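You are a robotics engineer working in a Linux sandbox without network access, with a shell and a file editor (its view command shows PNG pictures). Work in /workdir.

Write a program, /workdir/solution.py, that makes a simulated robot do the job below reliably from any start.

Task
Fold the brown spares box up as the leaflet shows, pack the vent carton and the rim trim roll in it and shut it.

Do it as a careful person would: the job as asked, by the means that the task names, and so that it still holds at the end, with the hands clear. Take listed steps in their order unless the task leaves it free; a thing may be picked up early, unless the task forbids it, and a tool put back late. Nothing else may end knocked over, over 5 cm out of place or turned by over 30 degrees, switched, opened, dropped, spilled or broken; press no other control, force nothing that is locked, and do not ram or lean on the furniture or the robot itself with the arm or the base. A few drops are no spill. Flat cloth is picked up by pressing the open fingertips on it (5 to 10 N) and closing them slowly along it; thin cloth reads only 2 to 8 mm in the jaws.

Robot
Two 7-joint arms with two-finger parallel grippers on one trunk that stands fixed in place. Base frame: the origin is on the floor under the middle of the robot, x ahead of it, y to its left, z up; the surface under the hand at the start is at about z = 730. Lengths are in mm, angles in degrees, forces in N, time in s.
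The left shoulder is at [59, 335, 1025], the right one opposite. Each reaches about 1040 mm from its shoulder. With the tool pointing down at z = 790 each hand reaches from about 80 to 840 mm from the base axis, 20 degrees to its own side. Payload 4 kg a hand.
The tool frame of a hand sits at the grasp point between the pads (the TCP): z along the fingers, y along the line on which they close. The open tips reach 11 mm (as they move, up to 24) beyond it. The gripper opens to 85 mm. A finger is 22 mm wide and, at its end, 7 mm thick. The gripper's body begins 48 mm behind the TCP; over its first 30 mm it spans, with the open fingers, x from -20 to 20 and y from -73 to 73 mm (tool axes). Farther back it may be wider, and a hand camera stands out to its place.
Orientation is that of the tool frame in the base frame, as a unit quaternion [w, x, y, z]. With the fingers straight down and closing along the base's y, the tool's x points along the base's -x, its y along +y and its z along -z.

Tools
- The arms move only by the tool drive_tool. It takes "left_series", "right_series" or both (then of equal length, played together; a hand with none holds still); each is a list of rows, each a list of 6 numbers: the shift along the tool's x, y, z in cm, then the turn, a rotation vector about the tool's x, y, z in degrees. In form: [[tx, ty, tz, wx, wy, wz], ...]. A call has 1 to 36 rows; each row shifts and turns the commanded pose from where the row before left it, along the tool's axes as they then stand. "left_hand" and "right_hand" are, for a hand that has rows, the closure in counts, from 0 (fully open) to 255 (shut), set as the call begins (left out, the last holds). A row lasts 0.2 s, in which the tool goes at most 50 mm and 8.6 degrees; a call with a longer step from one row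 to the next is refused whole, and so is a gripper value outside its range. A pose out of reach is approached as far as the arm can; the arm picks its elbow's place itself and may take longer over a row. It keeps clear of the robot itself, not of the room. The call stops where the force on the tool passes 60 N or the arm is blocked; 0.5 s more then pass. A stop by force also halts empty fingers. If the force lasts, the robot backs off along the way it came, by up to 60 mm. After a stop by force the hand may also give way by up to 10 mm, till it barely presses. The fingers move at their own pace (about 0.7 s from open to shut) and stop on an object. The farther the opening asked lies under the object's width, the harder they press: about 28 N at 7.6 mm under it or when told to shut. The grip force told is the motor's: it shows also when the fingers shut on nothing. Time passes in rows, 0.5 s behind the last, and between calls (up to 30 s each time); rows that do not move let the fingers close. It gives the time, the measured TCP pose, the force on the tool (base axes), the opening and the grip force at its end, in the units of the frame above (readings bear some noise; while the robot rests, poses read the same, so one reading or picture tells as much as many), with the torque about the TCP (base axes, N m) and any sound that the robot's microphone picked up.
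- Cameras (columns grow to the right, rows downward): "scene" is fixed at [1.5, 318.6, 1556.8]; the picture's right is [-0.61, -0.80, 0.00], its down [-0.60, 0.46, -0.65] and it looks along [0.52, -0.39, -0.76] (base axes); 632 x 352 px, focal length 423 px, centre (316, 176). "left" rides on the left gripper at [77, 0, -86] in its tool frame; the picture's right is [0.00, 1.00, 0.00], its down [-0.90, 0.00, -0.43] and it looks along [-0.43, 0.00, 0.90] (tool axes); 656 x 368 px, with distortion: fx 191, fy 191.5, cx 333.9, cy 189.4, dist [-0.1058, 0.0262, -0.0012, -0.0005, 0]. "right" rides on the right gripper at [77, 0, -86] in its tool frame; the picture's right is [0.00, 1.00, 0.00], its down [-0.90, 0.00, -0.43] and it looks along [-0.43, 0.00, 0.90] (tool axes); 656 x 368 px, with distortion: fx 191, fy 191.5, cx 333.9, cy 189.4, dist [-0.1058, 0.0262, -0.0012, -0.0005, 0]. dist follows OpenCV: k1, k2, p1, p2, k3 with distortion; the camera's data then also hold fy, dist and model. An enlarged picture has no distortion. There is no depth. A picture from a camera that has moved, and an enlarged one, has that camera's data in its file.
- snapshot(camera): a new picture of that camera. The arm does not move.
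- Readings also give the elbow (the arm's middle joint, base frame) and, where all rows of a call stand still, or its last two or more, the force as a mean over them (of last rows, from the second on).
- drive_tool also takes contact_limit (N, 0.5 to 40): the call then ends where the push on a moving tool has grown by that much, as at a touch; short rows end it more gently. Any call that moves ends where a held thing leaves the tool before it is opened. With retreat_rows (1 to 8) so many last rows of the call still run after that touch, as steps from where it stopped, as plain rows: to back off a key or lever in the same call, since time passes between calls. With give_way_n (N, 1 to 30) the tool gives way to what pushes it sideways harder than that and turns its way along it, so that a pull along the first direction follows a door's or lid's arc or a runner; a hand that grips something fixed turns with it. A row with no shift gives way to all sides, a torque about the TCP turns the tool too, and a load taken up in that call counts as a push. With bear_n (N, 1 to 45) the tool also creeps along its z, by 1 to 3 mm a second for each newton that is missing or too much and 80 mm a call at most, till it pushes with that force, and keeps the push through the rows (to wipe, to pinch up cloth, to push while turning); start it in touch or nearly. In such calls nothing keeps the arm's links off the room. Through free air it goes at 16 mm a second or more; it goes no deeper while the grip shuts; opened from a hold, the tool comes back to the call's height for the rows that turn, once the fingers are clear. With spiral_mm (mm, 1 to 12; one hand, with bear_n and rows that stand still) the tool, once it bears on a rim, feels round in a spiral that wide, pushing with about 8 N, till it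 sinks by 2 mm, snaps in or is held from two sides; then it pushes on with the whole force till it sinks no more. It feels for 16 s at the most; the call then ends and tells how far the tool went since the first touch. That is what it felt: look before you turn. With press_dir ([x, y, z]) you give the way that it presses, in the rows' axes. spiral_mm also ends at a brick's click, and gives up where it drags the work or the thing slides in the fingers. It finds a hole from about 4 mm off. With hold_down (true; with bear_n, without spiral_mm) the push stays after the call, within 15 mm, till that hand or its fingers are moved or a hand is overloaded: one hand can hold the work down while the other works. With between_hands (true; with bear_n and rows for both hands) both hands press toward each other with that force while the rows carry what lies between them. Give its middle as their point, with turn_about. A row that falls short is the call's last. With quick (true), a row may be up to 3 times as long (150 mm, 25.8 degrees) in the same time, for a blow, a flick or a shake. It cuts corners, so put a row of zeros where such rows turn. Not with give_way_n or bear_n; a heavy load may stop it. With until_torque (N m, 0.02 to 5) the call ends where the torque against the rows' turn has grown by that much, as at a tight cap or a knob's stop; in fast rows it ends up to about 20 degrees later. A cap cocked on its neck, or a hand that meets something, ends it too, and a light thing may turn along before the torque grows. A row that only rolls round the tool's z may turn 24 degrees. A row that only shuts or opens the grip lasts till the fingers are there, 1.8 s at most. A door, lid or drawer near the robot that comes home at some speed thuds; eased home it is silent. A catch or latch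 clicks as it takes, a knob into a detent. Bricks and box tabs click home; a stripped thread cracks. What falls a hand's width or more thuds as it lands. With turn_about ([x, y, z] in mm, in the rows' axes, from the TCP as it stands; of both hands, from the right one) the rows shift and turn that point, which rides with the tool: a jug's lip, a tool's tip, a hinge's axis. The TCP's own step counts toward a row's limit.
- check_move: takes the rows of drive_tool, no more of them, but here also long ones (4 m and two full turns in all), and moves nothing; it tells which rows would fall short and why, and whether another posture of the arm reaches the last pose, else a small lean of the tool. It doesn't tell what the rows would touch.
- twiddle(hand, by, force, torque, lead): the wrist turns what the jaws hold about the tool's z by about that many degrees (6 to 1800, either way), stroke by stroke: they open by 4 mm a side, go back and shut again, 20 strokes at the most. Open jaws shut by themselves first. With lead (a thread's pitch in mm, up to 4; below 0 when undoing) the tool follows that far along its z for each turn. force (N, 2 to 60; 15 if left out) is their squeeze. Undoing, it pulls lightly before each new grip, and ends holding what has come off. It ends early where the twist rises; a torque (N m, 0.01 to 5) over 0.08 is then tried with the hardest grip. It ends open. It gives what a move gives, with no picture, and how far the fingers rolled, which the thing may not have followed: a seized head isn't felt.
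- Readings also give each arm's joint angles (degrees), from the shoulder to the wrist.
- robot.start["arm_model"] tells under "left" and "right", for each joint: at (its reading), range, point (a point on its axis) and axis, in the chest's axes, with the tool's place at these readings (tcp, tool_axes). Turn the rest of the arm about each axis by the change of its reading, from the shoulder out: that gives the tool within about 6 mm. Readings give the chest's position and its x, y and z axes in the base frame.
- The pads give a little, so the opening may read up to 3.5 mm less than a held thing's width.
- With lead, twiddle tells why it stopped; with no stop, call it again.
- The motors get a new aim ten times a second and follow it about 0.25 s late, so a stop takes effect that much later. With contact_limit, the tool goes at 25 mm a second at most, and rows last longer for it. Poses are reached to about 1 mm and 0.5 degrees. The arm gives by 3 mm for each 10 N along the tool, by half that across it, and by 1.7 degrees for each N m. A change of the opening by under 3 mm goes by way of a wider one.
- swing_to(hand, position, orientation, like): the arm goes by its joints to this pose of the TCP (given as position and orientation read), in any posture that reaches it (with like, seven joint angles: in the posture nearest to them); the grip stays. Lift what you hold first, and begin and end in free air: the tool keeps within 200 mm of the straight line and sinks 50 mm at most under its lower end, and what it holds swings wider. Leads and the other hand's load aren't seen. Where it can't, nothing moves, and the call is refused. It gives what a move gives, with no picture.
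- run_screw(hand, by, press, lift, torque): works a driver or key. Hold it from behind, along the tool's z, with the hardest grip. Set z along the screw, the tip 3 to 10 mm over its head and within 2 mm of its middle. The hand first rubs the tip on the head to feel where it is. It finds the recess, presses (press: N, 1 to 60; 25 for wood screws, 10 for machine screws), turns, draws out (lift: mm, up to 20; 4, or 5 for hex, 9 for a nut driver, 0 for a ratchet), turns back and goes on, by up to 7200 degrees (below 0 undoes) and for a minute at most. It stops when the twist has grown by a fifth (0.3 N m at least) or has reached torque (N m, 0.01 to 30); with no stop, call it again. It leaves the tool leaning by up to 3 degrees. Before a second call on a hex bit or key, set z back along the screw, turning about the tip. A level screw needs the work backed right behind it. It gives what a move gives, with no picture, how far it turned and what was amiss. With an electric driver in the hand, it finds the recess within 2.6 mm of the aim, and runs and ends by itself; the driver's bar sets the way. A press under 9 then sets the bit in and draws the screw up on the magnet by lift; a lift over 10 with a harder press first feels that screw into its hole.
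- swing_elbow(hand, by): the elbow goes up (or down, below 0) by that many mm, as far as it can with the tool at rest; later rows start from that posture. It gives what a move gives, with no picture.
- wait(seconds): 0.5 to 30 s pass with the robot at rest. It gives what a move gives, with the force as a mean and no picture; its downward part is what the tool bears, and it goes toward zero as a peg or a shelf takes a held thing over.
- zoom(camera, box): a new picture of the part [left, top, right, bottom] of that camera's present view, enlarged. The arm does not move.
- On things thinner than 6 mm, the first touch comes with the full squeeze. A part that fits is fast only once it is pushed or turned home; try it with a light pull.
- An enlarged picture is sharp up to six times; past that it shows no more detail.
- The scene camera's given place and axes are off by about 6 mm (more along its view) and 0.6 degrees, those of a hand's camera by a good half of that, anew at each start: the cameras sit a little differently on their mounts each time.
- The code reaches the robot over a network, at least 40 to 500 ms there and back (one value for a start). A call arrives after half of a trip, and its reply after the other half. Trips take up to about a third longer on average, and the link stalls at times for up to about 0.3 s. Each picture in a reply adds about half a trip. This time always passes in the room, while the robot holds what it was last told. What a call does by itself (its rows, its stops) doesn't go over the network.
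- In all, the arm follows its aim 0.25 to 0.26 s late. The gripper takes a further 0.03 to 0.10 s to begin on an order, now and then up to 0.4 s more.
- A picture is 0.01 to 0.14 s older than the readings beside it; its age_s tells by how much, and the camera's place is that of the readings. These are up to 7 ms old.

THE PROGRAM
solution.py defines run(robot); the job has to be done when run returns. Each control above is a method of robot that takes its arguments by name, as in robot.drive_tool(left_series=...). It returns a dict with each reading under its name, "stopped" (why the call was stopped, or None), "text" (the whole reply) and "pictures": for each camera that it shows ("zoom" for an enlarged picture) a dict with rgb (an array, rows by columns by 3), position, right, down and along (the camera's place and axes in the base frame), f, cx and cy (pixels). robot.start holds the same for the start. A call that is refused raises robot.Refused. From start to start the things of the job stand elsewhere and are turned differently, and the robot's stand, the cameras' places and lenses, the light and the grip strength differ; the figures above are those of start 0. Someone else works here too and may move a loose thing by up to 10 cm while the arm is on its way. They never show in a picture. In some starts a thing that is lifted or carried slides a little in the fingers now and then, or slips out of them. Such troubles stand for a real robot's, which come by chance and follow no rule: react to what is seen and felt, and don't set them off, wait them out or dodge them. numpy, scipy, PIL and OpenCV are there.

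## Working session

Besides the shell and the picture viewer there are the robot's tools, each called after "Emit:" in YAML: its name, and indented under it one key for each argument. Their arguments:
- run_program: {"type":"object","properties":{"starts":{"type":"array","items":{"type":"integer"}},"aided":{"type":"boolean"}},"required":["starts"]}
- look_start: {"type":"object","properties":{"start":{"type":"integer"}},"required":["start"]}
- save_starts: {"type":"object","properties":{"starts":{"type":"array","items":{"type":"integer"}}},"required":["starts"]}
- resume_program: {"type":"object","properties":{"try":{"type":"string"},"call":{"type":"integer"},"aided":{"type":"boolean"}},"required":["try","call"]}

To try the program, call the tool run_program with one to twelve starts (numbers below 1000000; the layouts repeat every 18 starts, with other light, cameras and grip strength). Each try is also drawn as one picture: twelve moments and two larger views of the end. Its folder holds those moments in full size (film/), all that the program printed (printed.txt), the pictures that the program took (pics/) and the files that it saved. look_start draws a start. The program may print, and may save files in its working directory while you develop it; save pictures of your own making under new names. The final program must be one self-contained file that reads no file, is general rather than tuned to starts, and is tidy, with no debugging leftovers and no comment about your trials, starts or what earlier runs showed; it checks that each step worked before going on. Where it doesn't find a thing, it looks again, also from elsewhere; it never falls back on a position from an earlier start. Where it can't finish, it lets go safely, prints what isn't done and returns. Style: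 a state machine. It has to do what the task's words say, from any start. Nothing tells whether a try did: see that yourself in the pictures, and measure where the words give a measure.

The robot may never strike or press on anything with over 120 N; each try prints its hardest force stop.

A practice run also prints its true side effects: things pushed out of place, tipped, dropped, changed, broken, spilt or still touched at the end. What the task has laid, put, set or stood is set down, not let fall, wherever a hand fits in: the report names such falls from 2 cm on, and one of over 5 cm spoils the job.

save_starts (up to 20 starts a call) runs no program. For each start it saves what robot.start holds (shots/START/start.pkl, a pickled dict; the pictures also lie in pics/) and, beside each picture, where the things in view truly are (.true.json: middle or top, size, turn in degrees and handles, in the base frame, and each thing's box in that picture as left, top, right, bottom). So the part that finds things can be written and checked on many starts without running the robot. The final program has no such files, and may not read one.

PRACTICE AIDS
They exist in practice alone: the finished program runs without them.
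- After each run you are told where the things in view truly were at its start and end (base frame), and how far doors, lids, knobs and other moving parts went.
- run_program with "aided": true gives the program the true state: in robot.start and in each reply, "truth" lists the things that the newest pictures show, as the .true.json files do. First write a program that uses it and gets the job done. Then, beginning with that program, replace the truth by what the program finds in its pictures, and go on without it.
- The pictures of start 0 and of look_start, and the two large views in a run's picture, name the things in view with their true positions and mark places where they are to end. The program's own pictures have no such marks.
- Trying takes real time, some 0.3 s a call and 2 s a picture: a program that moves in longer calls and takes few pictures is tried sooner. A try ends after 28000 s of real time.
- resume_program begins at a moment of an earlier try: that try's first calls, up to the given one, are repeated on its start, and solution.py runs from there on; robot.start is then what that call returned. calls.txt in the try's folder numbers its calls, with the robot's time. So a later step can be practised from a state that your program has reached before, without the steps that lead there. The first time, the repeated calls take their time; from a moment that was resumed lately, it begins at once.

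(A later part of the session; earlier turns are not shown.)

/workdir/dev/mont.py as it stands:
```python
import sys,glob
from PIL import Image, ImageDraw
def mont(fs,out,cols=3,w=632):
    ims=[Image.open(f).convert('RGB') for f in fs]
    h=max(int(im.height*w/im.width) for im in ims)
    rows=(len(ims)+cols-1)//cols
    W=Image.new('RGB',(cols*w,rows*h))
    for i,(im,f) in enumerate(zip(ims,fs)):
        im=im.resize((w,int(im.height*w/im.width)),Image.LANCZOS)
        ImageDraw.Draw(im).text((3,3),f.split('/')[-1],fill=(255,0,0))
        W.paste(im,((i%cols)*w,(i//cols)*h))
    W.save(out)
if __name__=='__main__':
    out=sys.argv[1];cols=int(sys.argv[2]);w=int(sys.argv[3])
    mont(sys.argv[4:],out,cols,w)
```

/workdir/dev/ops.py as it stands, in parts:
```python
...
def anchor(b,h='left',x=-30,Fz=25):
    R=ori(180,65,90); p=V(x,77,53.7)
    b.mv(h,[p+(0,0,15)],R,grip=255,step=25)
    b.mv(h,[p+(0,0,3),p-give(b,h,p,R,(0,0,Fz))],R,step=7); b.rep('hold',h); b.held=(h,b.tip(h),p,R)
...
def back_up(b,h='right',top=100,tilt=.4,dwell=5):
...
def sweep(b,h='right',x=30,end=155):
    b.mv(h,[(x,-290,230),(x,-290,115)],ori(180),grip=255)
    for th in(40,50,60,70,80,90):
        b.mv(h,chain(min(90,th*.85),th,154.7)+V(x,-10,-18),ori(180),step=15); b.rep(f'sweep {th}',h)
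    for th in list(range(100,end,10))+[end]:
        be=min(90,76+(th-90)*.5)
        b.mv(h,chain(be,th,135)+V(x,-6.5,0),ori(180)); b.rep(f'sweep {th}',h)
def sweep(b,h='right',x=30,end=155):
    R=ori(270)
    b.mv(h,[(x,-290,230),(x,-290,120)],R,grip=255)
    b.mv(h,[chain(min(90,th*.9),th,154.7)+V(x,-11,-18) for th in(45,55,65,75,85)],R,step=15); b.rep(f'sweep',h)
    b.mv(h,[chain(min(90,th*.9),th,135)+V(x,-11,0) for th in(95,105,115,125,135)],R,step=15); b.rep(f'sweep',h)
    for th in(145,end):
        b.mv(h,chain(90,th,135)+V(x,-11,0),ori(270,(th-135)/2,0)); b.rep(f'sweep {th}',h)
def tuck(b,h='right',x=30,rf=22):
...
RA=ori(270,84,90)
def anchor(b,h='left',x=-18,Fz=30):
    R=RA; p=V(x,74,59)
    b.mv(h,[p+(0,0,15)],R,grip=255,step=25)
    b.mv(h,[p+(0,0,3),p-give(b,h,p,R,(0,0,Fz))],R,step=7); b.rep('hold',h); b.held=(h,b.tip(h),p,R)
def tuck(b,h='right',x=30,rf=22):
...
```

Emit:
resume_program:
  try: "028_start4"
  call: 207
  aided: true

```text
start 4: the program ran to its end; ended at 550 s after 36 calls; force stops 0; side effects: none; picture: runs/030_start4/film.png
truly, at the start (base frame, mm): brown spares box middle [466.0, -7.0, 731.0], turned 174.0 degrees; vent carton middle [385.0, 251.0, 744.0], turned 99.0 degrees; brown spares box inside top [466.0, -9.0, 733.0], turned 174.0 degrees; rim trim roll middle [594.0, 234.0, 740.0], turned 11.0 degrees; brown spares box inner wall middle [482.0, 147.0, 731.0], turned to 0.0 degrees (shut 90.0, open 0.0); brown spares box back wall middle [456.0, -111.0, 731.0], turned to -0.0 degrees (shut 90.0, open 0.0); brown spares box wall top middle [479.0, 122.0, 731.0], turned to -0.0 degrees (shut 90.0, open 0.0); brown spares box front wall middle [477.0, 96.0, 731.0], turned to -0.0 degrees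 (shut 90.0, open 0.0); brown spares box lid middle [446.0, -210.0, 731.0], turned to 0.0 degrees (shut 90.0, open 0.0); brown spares box right back ear middle [337.0, -98.0, 731.0], turned to 0.0 degrees (shut 90.0, open 0.0); brown spares box left front ear middle [595.0, 87.0, 731.0], turned to -0.0 degrees (shut 90.0, open 0.0); brown spares box left back ear middle [574.0, -123.0, 731.0], turned to 0.0 degrees (shut 90.0, open 0.0); brown spares box right side middle [348.0, 5.0, 731.0], turned to 0.0 degrees (shut 90.0, open 0.0); brown spares box right lid wing middle [337.0, -201.0, 731.0], turned to 0.0 degrees (shut 90.0, open 0.0); brown spares box left side middle [585.0, -19.0, 731.0], turned to 0.0 degrees (shut 90.0, open 0.0); brown spares box left lid wing middle [554.0, -224.0, 731.0], turned to 0.0 degrees (shut 90.0, open 0.0)
truly, at the end (base frame, mm): brown spares box middle [369.0, 0.0, 731.0], turned 174.0 degrees; vent carton middle [386.0, 261.0, 744.0], turned 99.0 degrees; brown spares box inside top [369.0, -2.0, 733.0], turned 174.0 degrees; rim trim roll middle [594.0, 234.0, 740.0], turned 11.0 degrees; brown spares box wall top middle [378.0, 78.0, 777.0], turned to 85.7 degrees (shut 90.0, open 0.0); brown spares box front wall middle [378.0, 81.0, 754.0], turned to 89.4 degrees (shut 90.0, open 0.0); brown spares box inner wall middle [377.0, 74.0, 755.0], turned to 93.4 degrees (shut 90.0, open 0.0); brown spares box lid flap middle [377.0, 69.0, 755.0], turned to 85.7 degrees (shut 90.0, open 0.0); brown spares box lid middle [368.0, -7.0, 775.0], turned to 93.9 degrees (shut 90.0, open 0.0); brown spares box left lid wing middle [457.0, -15.0, 758.0], turned to 99.9 degrees (shut 90.0, open 0.0); brown spares box left side middle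 [465.0, -11.0, 754.0], turned to 89.4 degrees (shut 90.0, open 0.0); brown spares box right lid wing middle [280.0, 5.0, 758.0], turned to 100.1 degrees (shut 90.0, open 0.0); brown spares box right side middle [273.0, 10.0, 754.0], turned to 89.4 degrees (shut 90.0, open 0.0); brown spares box back wall middle [360.0, -83.0, 754.0], turned to 87.3 degrees (shut 90.0, open 0.0); brown spares box left back ear middle [431.0, -86.0, 754.0], turned to 89.5 degrees (shut 90.0, open 0.0); brown spares box right back ear middle [289.0, -70.0, 754.0], turned to 89.5 degrees (shut 90.0, open 0.0)
truly, parts that move: brown spares box inner wall turns from 90 (shut) to 0 (open) degrees: 0 at the start, 0 to 93.6 on the way, 93.4 at the end; brown spares box back wall turns from 90 (shut) to 0 (open) degrees: -0 at the start, -0 to 90.6 on the way, 87.3 at the end; brown spares box wall top turns from 90 (shut) to 0 (open) degrees: -0 at the start, -0 to 85.7 on the way, 85.7 at the end; brown spares box front wall turns from 90 (shut) to 0 (open) degrees: -0 at the start, -0 to 89.6 on the way, 89.4 at the end; brown spares box lid turns from 90 (shut) to 0 (open) degrees: 0 at the start, 0 to 93.9 on the way, 93.9 at the end; brown spares box right back ear turns from 90 (shut) to 0 (open) degrees: 0 at the start, 0 to 90.1 on the way, 89.5 at the end; brown spares box left front ear turns from 90 (shut) to 0 (open) degrees: -0 at the start, -0 to -0 on the way, -0 at the end; brown spares box left back ear turns from 90 (shut) to 0 (open) degrees: 0 at the start, 0 to 90.1 on the way, 89.5 at the end
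```

```bash
cd /workdir; d=$(ls -d runs/*|tail -1); sed 's/WT=[0-9?]* IW=[0-9?]*//; s/NS=.. FS=..//; s/NBE.*FW=[0-9?]*//' $d/log.txt ; python dev/mont.py m1.png 2 700 $d/pics/*zoom.png
```

```text
READY 6 [-51.3, 102.1, -72.3, 104.1, 8.8, 39.1, 104.6]
[8] t=498/26 hold l tip [-18.3  73.   59. ] err [-3.4 -3.1 15.3] F [-1.2 -5.2 38.9] w 0.1  NFE=90?   BW=42 NW=102 FWg=101 FL=50 box [0. 0. 1.] 0.2 0
[10] t=504/36 sweep r tip [   8.8 -118.9  181. ] err [-1.3 -0.9 -0. ] F [ 0.1 -0.8  0. ] w 0.0  NFE=90?   BW=79 LID=5 NW=102 FWg=101 FL=50 box [0. 0. 2.] 0.2 0
[11] t=507/42 sweep r tip [  9.6   2.6 142.2] err [-0.4  0.8 -0.6] F [-0.2 -0.5  0.7] w 0.0  NFE=90?   BW=91 LID=45 NW=102 FWg=101 FL=50 box [0. 0. 2.] 0.2 0
[12] t=508/44 sweep 145 r tip [  8.8  16.9 123.8] err [-1.1 -0.3 -1.2] F [0.3 0.  0. ] w 0.0  NFE=90?   BW=90 LID=55 NW=102 FWg=101 FL=50 box [0. 0. 2.] 0.2 0
[13] t=509/46 sweep 149 r tip [  9.3  21.8 116.7] err [-0.7 -0.5 -0.4] F [ 0.  -1.  -0.3] w 0.0  NFE=90?   BW=91 LID=58 NW=102 FWg=101 FL=50 box [0. 0. 2.] 0.2 0
SWEPT 13
[14] t=511/51 corner r tip [ 17.5  60.5 128.4] err [-0.5 -0.7 -0.3] F [ 1.1 -0.3  1.1] w 0.0  NFE=90?   BW=90 LID=58 NW=101 FWg=101 FL=50 box [0. 0. 2.] 0.2 0
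[15] t=513/55 on flap r tip [ 18.5  79.1 121.6] err [ 0.5 -1.   0.5] F [-0.9  0.5  1.2] w 0.0  NFE=90?   BW=90 LID=58 NW=101 FWg=101 FL=50 box [0. 0. 1.] 0.2 0
[16] t=514/57 tuck 30 60 r tip [ 18.6  74.4 114.1] err [ 0.6 -0.3  1. ] F [-1.1  2.2  2.6] w 0.0  NFE=90?   BW=83 LID=67 NW=101 FWg=101 FL=59 box [0. 0. 1.] 0.2 0
[17] t=516/58 tuck 29 75 r tip [ 18.7  72.8 106.8] err [0.5 1.4 1.4] F [-1.6  3.1  1.7] w 0.0  NFE=90?   BW=83 LID=68 NW=101 FWg=101 FL=74 box [0. 0. 1.] 0.2 0
[18] t=517/60 tuck 28 88 r tip [ 18.3  68.2 101.1] err [0.1 0.4 1.8] F [-0.2  3.7  1.6] w 0.0  NFE=90?   BW=84 LID=69 NW=101 FWg=101 FL=93 box [0. 0. 1.] 0.2 0
[19] t=518/63 tuck 26 98 r tip [18.6 68.  94.8] err [0.2 2.4 2.6] F [-0.9  5.7  3.2] w 0.0  NFE=90?   BW=84 LID=70 NW=101 FWg=101 FL=101 box [0. 0. 1.] 0.2 0
[20] t=519/65 tuck 22 100 r tip [18.5 70.8 83.4] err [0.1 2.4 1.8] F [0.4 4.8 2.1] w 0.0  NFE=90?   BW=85 LID=74 NW=101 FWg=101 FL=104 box [0. 0. 1.] 0.2 0
[21] t=520/67 tuck 17 100 r tip [18.6 73.8 69.7] err [0.3 1.9 1.1] F [-0.3  5.5  2. ] w 0.0  NFE=90?   BW=86 LID=78 NW=101 FWg=100 FL=106 box [0. 0. 1.] 0.2 0
[22] t=522/70 tuck 13 99 r tip [18.5 76.8 59.6] err [0.  3.2 1.6] F [-0.9  7.2  1.2] w 0.0  NFE=90?   BW=86 LID=82 NW=100 FWg=100 FL=102 box [0. 0. 1.] 0.2 0
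[23] t=523/73 tuck 10 97 r tip [18.8 78.5 51.9] err [0.4 2.7 1.8] F [0.3 6.7 1.4] w 0.0  NFE=90?   BW=86 LID=84 NW=100 FWg=100 FL=99 box [0. 0. 1.] 0.2 0
TUCKED 23
[26] t=526/79 off r tip [19.1 84.  91.4] err [ 0.3 -0.5 -0.5] F [ 0.4  0.  -0.5] w 0.0  NFE=90?   BW=86 LID=81 NW=100 FWg=100 FL=90 box [0. 0. 2.] 0.2 0
[27] t=528/82 left off r tip [19.2 84.  90.9] err [ 0.4 -0.5 -1. ] F [ 0.  -0.2  0.8] w 0.0  NFE=90?   BW=86 LID=81 NW=100 FWg=100 FL=90 box [0. 0. 1.] 0.2 0
[29] t=532/85 press 65 r tip [-0.3 44.6 65.9] err [-0.3 -0.4  0.9] F [0.  0.9 0.8] w 0.0  NFE=90?   BW=87 LID=86 NW=100 FWg=100 FL=90 box [0. 0. 1.] 0.2 0
[30] t=533/86 press 58 r tip [-0.3 45.  57.8] err [-0.3 -0.  -0.2] F [-0.   1.2  0.8] w 0.0  NFE=90?   BW=87 LID=89 NW=100 FWg=100 FL=89 box [0. 0. 1.] 0.2 0
[31] t=534/88 press 52 r tip [-0.2 45.3 51.9] err [-0.2  0.3 -0.1] F [0.3 0.8 0.3] w 0.0  NFE=90?   BW=87 LID=92 NW=100 FWg=100 FL=88 box [0. 0. 1.] 0.2 0
[32] t=535/89 press 48 r tip [-0.4 45.4 48.5] err [-0.4  0.4  0.5] F [-0.2  1.2  1.1] w 0.0  NFE=90?   BW=87 LID=93 NW=100 FWg=100 FL=87 box [0. 0. 1.] 0.2 0
[33] t=536/90 press 45 r tip [-0.4 45.5 45.9] err [-0.4  0.5  0.9] F [-0.9  0.8  1.9] w 0.0  NFE=90?   BW=87 LID=94 NW=100 FWg=100 FL=86 box [0. 0. 1.] 0.2 0
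[34] t=538/93 free r tip [  1.1  44.8 120.8] err [ 1.2 -0.3  0.8] F [ 0.2 -0.1 -0.2] w 0.0  NFE=90?   BW=87 LID=94 NW=100 FWg=100 FL=86 box [0. 0. 1.] 0.2 0
[35] t=549/101 free r tip [  1.1  44.8 120.3] err [ 1.1 -0.2  0.3] F [-0.   0.  -0.1] w 0.0  NFE=90?   BW=87 LID=94 NW=100 FWg=100 FL=86 box [0. 0. 1.] 0.2 0
```

View /workdir/m1.png

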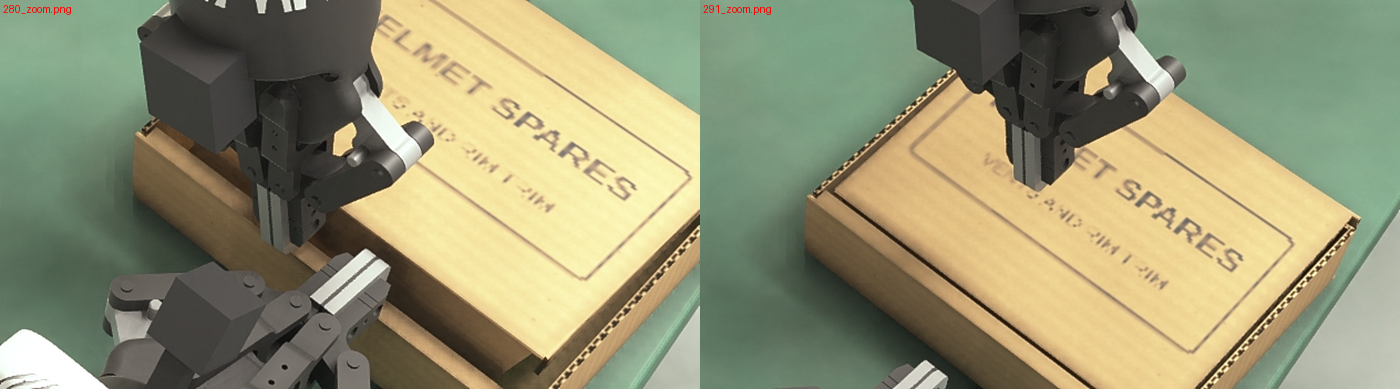

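```bash
cd /workdir; d=runs/030_start4; ls $d/pics $d/film; sed -n '200,216p' $d/calls.txt | cut -c1-200; python dev/mont.py m1.png 3 600 $d/pics/*scene.png $d/film/0[89]*.png $d/film/1*.png
```

```text
runs/030_start4/film:
00_472s.png
01_472s.png
02_485s.png
03_485s.png
04_485s.png
05_511s.png
06_511s.png
07_523s.png
08_523s.png
09_523s.png
10_550s.png
11_550s.png

runs/030_start4/pics:
255_scene.json
255_scene.png
256_left.json
256_left.png
257_right.json
257_right.png
279_scene.json
279_scene.png
280_zoom.json
280_zoom.png
291_zoom.json
291_zoom.png
200 460.8 s wait
201 462.5 s drive_tool
202 465.0 s drive_tool
203 466.2 s drive_tool
204 468.7 s drive_tool
205 470.9 s drive_tool
206 477.1 s swing_to
207 484.9 s swing_to
208 485.1 s snapshot
209 485.4 s snapshot
210 485.8 s snapshot
211 487.1 s wait
212 494.1 s swing_to
213 495.2 s swing_to
214 496.7 s drive_tool
215 498.5 s drive_tool
216 500.4 s drive_tool
```

View /workdir/m1.png

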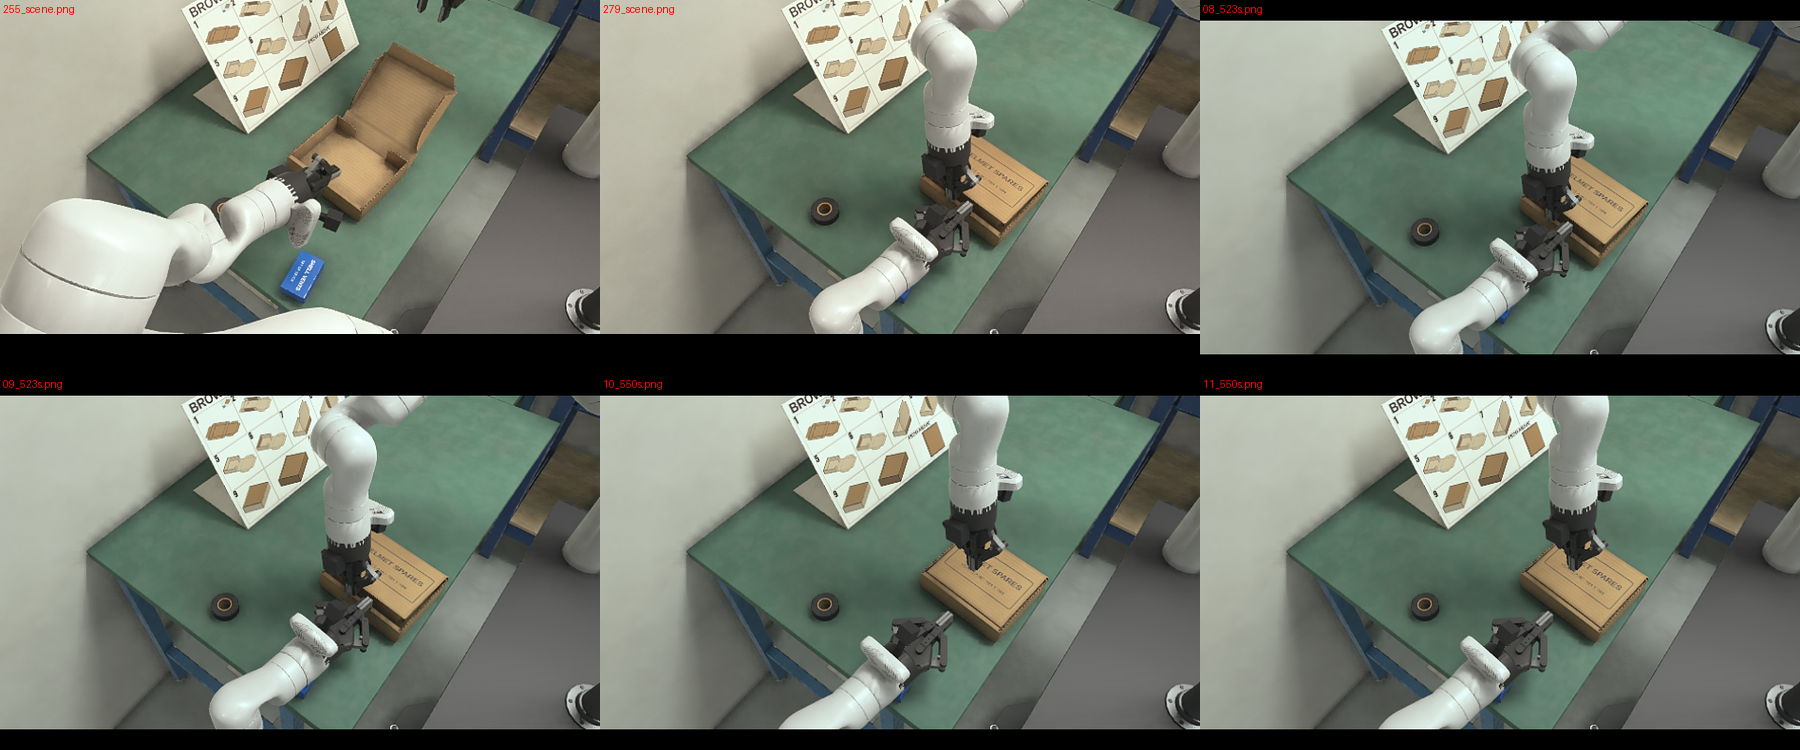

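```bash
cd /workdir; ls runs/029_start4/pics runs/029_start4/film; python dev/mont.py m1.png 3 600 runs/029_start4/pics/*scene.png runs/030_start4/film/00*.png runs/030_start4/film/02*.png runs/030_start4/film/04*.png runs/030_start4/film/05*.png
```

```text
runs/029_start4/film:
00_392s.png
01_413s.png
02_413s.png
03_438s.png
04_462s.png
05_462s.png
06_485s.png
07_485s.png
08_511s.png
09_521s.png
10_521s.png
11_547s.png

runs/029_start4/pics:
254_scene.json
254_scene.png
255_left.json
255_left.png
256_right.json
256_right.png
277_scene.json
277_scene.png
278_zoom.json
278_zoom.png
289_zoom.json
289_zoom.png
```

View /workdir/m1.png

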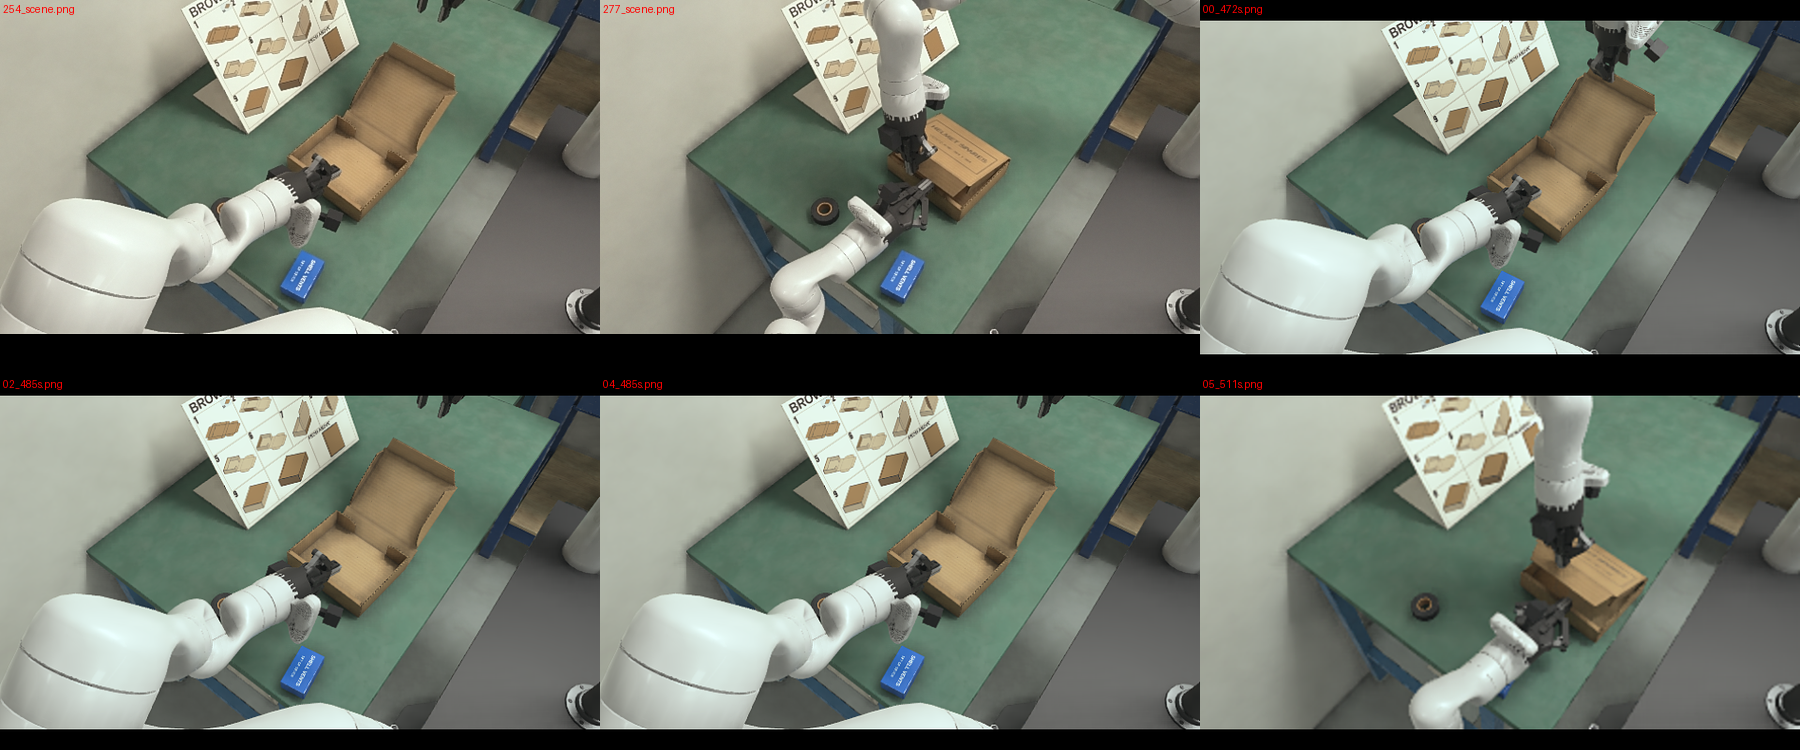

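```bash
cd /workdir
cat > dev/m1.py <<'E'
import pickle,numpy as np,cv2
ims=[]
for i in range(18):
    d=pickle.load(open(f'shots/{i}/start.pkl','rb'))
    ims.append(cv2.resize(d['pictures']['right']['rgb'],(328,184),interpolation=cv2.INTER_AREA))
M=np.vstack([np.hstack(ims[i:i+6]) for i in(0,6,12)])
cv2.imwrite('m1.png',M[...,::-1])
print({k:(v if k!='rgb' else v.shape) for k,v in d['pictures']['right'].items()})
E
python dev/m1.py
```

```text
{'position': array([ 460.9, -262.8, 1084.9]), 'right': array([ 6.0e-04,  1.0e+00, -1.2e-03]), 'down': array([ 0.9024, -0.    ,  0.431 ]), 'along': array([ 0.431 , -0.0013, -0.9024]), 'f': 191.0, 'cx': 333.9, 'cy': 189.4, 'fy': 191.5, 'dist': array([-0.1058,  0.0262, -0.0012, -0.0005,  0.    ]), 'model': 'radial', 'age_s': 0.023, 'rgb': (368, 656, 3)}
```

View /workdir/m1.png

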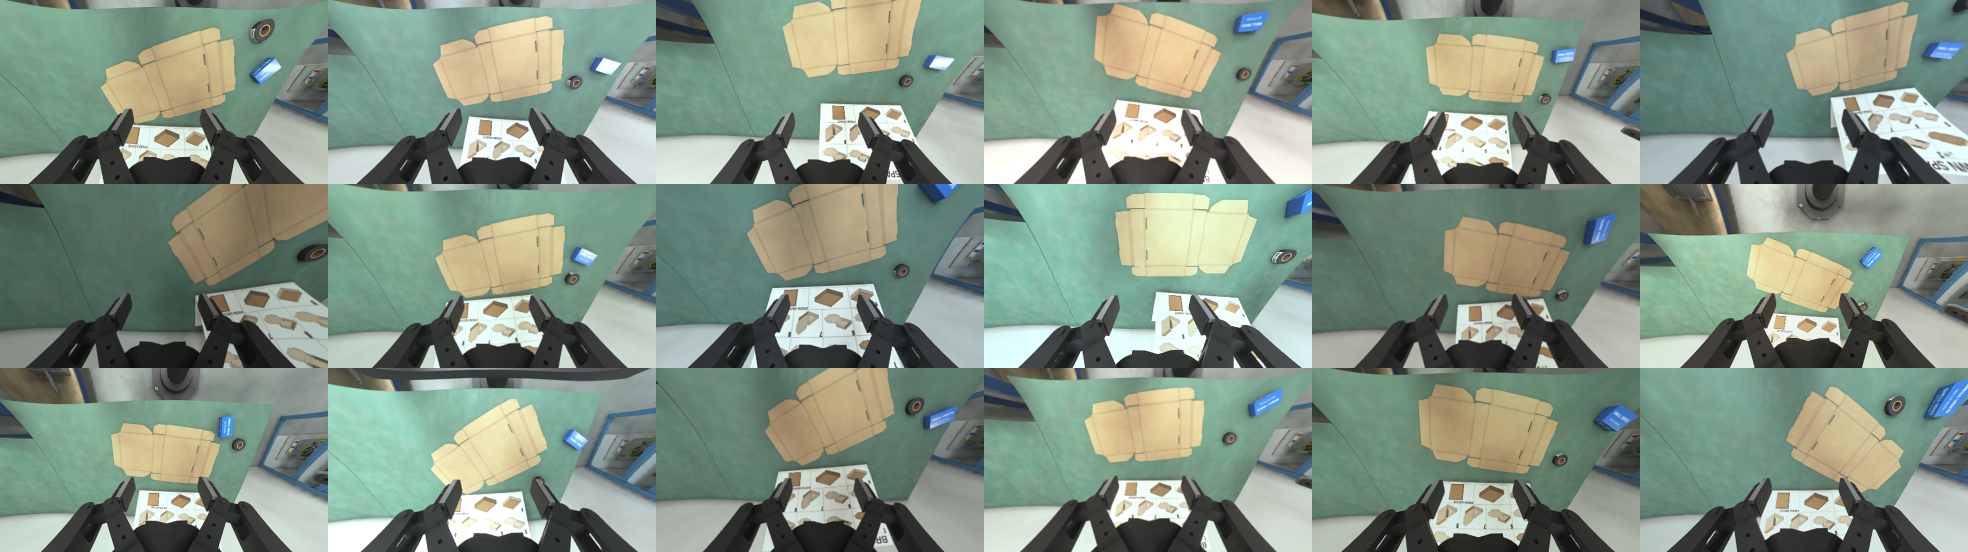

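```bash
cd /workdir; ls; grep -v ^MODEL dev/lib2.py
```

```text
dev
m1.png
m2.png
pics
runs
shots
solution.py
start0
tab.py
import numpy as np, json, time
from scipy.spatial.transform import Rotation as Rot
from PIL import Image
np.set_printoptions(precision=1,suppress=True,linewidth=200)
X,Y,Z=np.eye(3)
def V(*a): return np.array(a,float)
def q2R(q): return Rot.from_quat([q[1],q[2],q[3],q[0]]).as_matrix()
def R2q(R):
    q=Rot.from_matrix(R).as_quat(); return [float(q[3]),float(q[0]),float(q[1]),float(q[2])]
def rot(axis,deg):
    a=np.array(axis,float); return Rot.from_rotvec(a/np.linalg.norm(a)*np.radians(deg)).as_matrix()
def ori(cam,lean=0,toward=0):
    return rot(rot(Z,toward)@Y,lean)@rot(Z,cam)@np.diag([1.,-1,-1])
def cs(a): return np.cos(np.radians(a)),np.sin(np.radians(a))
T0=time.time();LOG=open('log.txt','w')
def log(*a):
    print(*a,file=LOG); LOG.flush()
# near = truth right (x<0 in my frame), far = truth left
SH={'right side':'NS','left side':'FS','right front ear':'NFE','left front ear':'FFE','right back ear':'NBE','left back ear':'FBE','front wall':'FW','wall top':'WT','inner wall':'IW','back wall':'BW','lid':'LID','right lid wing':'NW','left lid wing':'FWg','lid flap':'FL'}
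class Arm:
    def __init__(s,start,h):
        m=start['arm_model'][h]; C=np.array(start['chest axes']).T; o=np.array(start['chest position'])
        s.q0=np.array(m['at']); s.lim=np.array(m['range']); s.P=np.array(m['point'])@C.T+o; s.A=np.array(m['axis'])@C.T
        s.A/=np.linalg.norm(s.A,axis=1)[:,None]
        s.p0=C@np.array(m['tcp'])+o; s.R0=C@np.array(m['tool_axes']).T; s.sg=1 if h=='left' else -1
    def fk(s,q):
        R=np.eye(3);t=np.zeros(3);P=[];A=[]
        Rs=Rot.from_rotvec(s.A*np.radians(q-s.q0)[:,None]).as_matrix()
        for i in range(7):
            P.append(R@s.P[i]+t);A.append(R@s.A[i])
            t=t+R@(s.P[i]-Rs[i]@s.P[i]);R=R@Rs[i]
        return R@s.p0+t,R@s.R0,np.array(P),np.array(A)
    def ik(s,p,R,pref=V(-10,55,-50,85,40,70,0),n=40):
        q=pref.copy(); free=s.lim.copy(); free[6]=(-1e3,1e3)
        for it in range(n):
            p1,R1,P,A=s.fk(q)
            e=np.r_[(p-p1)/300,Rot.from_matrix(R@R1.T).as_rotvec()]
            J=np.vstack([np.cross(A,p1-P).T/300,A.T])
            Ji=J.T@np.linalg.inv(J@J.T+1e-4*np.eye(6))
            d=Ji@e
            if it<n-8:
                g=np.radians(pref-q)*np.array([1,1,1,1,1,1,0]); d+=0.5*(g-Ji@J@g)
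            d*=min(1,0.4/(np.abs(d).max()+1e-9))
            q=np.clip(q+np.degrees(d),free[:,0],free[:,1])
        q[6]=(q[6]+180)%360-180
        p1,R1,P,A=s.fk(q)
        return q,np.linalg.norm(p-p1)+300*np.linalg.norm(Rot.from_matrix(R@R1.T).as_rotvec())
class Bot:
    def __init__(s,robot):
        s.r=robot; s.last=robot.start; s.truth={}; s.n=0; s.upd(robot.start)
        if 'left_position' not in s.last: s.call('wait',seconds=0.5)
        s.cmd={h:s.pose(h) for h in('left','right')}
        st=robot.start
        if 'arm_model' not in st:
            import pickle; st=pickle.loads(MODEL)
        s.arm={h:Arm(st,h) for h in s.cmd}
    def upd(s,r):
        s.fresh=set()
        for t in r.get('truth') or []: s.truth[t['name']]=t; s.fresh.add(t['name'])
    def call(s,name,**kw):
        r=getattr(s.r,name)(**kw); s.n+=1; s.upd(r)
        if 'left_position' in r:
            s.last=r
            for l in r['text'].split('\n'):
                if not l.startswith(('time_s','left_','right_','chest','stopped in row')) and 'joints allow' not in l and l.strip(): log('   TEXT',l[:300])
            for k in r:
                if k not in('stopped','text','time_s','pictures','truth','chest position','chest axes') and 'joints allow' not in k and k.split('_',1)[-1] not in('position','orientation','force','ft_torque','gripper_width','grasp_force','joint angles','elbow','mean force','still pressing with'): log('   KEY',k,r[k])
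        return r
    def ang(s,k):
        return s.truth['brown spares box '+{v:k for k,v in SH.items()}[k]]['now']
    def angles(s):
        return ' '.join(f"{v}={s.truth['brown spares box '+k]['now']:.0f}{'' if 'brown spares box '+k in s.fresh else '?'}" for k,v in SH.items() if 'brown spares box '+k in s.truth and abs(s.truth['brown spares box '+k]['now'])>0.5)
    def frame(s):
        b=s.truth['brown spares box']
        s.O=V(b['centre'][0],b['centre'][1],730); yaw=b['yaw']-180
        t=s.truth
        if all('brown spares box '+k in s.fresh for k in('right side','left side')):
            d=V(*t['brown spares box left side']['pivot'])-t['brown spares box right side']['pivot']; y2=np.degrees(np.arctan2(d[1],d[0]))
            yaw+=np.clip((y2-yaw+180)%360-180,-.5,.5)*.7
        s.B=rot(Z,yaw); s.yaw=yaw
    def W(s,p): return s.O+s.B@np.array(p,float)
    def L(s,p): return s.B.T@(np.array(p,float)-s.O)
    def pose(s,h): return np.array(s.last[h+'_position'],float),q2R(s.last[h+'_orientation'])
    def tip(s,h,d=24):
        p,R=s.pose(h); return s.L(p+R[:,2]*d)
    def force(s,h): return s.B.T@np.array(s.last.get(h+'_mean force',s.last[h+'_force']))
    def sync(s,h): s.cmd[h]=s.pose(h)
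    def rows(s,h,way):
        p,R=s.cmd[h]; out=[]
        for p1,R1 in way:
            out.append([float(v) for v in list(R.T@(p1-p)/10)+list(np.degrees(Rot.from_matrix(R.T@R1).as_rotvec()))]); p,R=p1,R1
        return out
    def dense(s,h,way,step=40,astep=8):
        p0,R0=s.cmd[h]; out=[]
        for p1,R1 in way:
            if R1 is None: R1=R0
            rv=Rot.from_matrix(R0.T@R1).as_rotvec()
            n=int(max(1,np.ceil(np.linalg.norm(p1-p0)/step-1e-6),np.ceil(np.degrees(np.linalg.norm(rv))/astep-1e-6)))
            for i in range(1,n+1): out.append((p0+(p1-p0)*i/n,R0@Rot.from_rotvec(rv*i/n).as_matrix()))
            p0,R0=p1,R1
        return out
    def run(s,ways,grip={},step=40,astep=8,**kw):
        D={h:s.dense(h,w,step,astep) for h,w in ways.items()}
        n=max(len(d) for d in D.values())
        for h in D: D[h]+= [D[h][-1]]*(n-len(D[h]))
        for i in range(0,n,36):
            a={}
            for h in D:
                a[h+'_series']=s.rows(h,D[h][i:i+36])
                if h in grip: a[h+'_hand']=int(grip[h])
            r=s.call('drive_tool',**a,**kw)
            for h in D: s.cmd[h]=D[h][i:i+36][-1]
            if r['stopped'] or 'out of reach' in r['text']:
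                log('   STOP',r['stopped'])
                for h in D: s.sync(h)
                break
        return r
    def mv(s,h,pts,R=None,grip=None,d=24,**kw):
        if R is None: R=s.B.T@s.cmd[h][1]
        if np.ndim(pts)==1: pts=[pts]
        return s.run({h:[s.T(p,R,d) for p in pts]},{h:grip} if grip is not None else {},**kw)
    def ctip(s,h,d=24):
        p,R=s.cmd[h]; return s.L(p+R[:,2]*d)
    def swing(s,h,p,R,d=24):
        p,R=s.T(p,R,d); q,e=s.arm[h].ik(p,R)
        if e>2: log('   IK err',h,e,q)
        r=s.call('swing_to',hand=h,position=[float(v) for v in p],orientation=R2q(R),like=[float(v) for v in q])
        s.cmd[h]=(p,R)
        if r['stopped']: log('   STOP',r['stopped']); s.sync(h)
        dq=np.array(r[h+'_joint angles'])-q
        if np.abs(dq).max()>15: log('   posture',h,q,r[h+'_joint angles'])
    def T(s,p,R,d=24):
        Rw=s.B@R; return (s.W(p)-Rw[:,2]*d,Rw)
    def rep(s,tag,h,d=24):
        b=s.truth['brown spares box']
        log(f"[{s.n}] t={s.last['time_s']:.0f}/{time.time()-T0:.0f} {tag} {h[0]} tip",s.tip(h,d),'err',s.B.T@(s.pose(h)[0]-s.cmd[h][0]),'F',s.force(h),'w',s.last[h+'_gripper_width'],s.angles(),'box',s.L(b['centre']),round((b['yaw']-s.yaw)%360-180,1),b['tilt'])
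    def zoomat(s,p,w=120,cam='scene'):
        if cam=='scene':
            if not hasattr(s,'scam'): s.scam=s.r.start['pictures']['scene'] if 'scene' in s.r.start.get('pictures',{}) else s.call('snapshot',camera='scene')['pictures']['scene']
            c=s.scam
        else: c=s.call('snapshot',camera=cam)['pictures'][cam]
        u,v=proj(c,s.W(p)); H,Wd=c['rgb'].shape[:2]; u=np.clip(u,w/2,Wd-w/2); v=np.clip(v,w*.28,H-w*.28)
        return s.call('zoom',camera=cam,box=[int(u-w/2),int(v-w*.28),int(u+w/2),int(v+w*.28)])
def proj(c,P):
    d=np.asarray(P,float)-c['position']; z=d@c['along']; x=d@c['right']/z; y=d@c['down']/z
    if 'dist' in c:
        k1,k2,p1,p2,k3=c['dist']; r2=x*x+y*y; g=1+k1*r2+k2*r2*r2+k3*r2**3
        x,y=x*g+2*p1*x*y+p2*(r2+2*x*x),y*g+p1*(r2+2*y*y)+2*p2*x*y
    return np.stack([x*c['f']+c['cx'],y*c.get('fy',c['f'])+c['cy']],-1)
```

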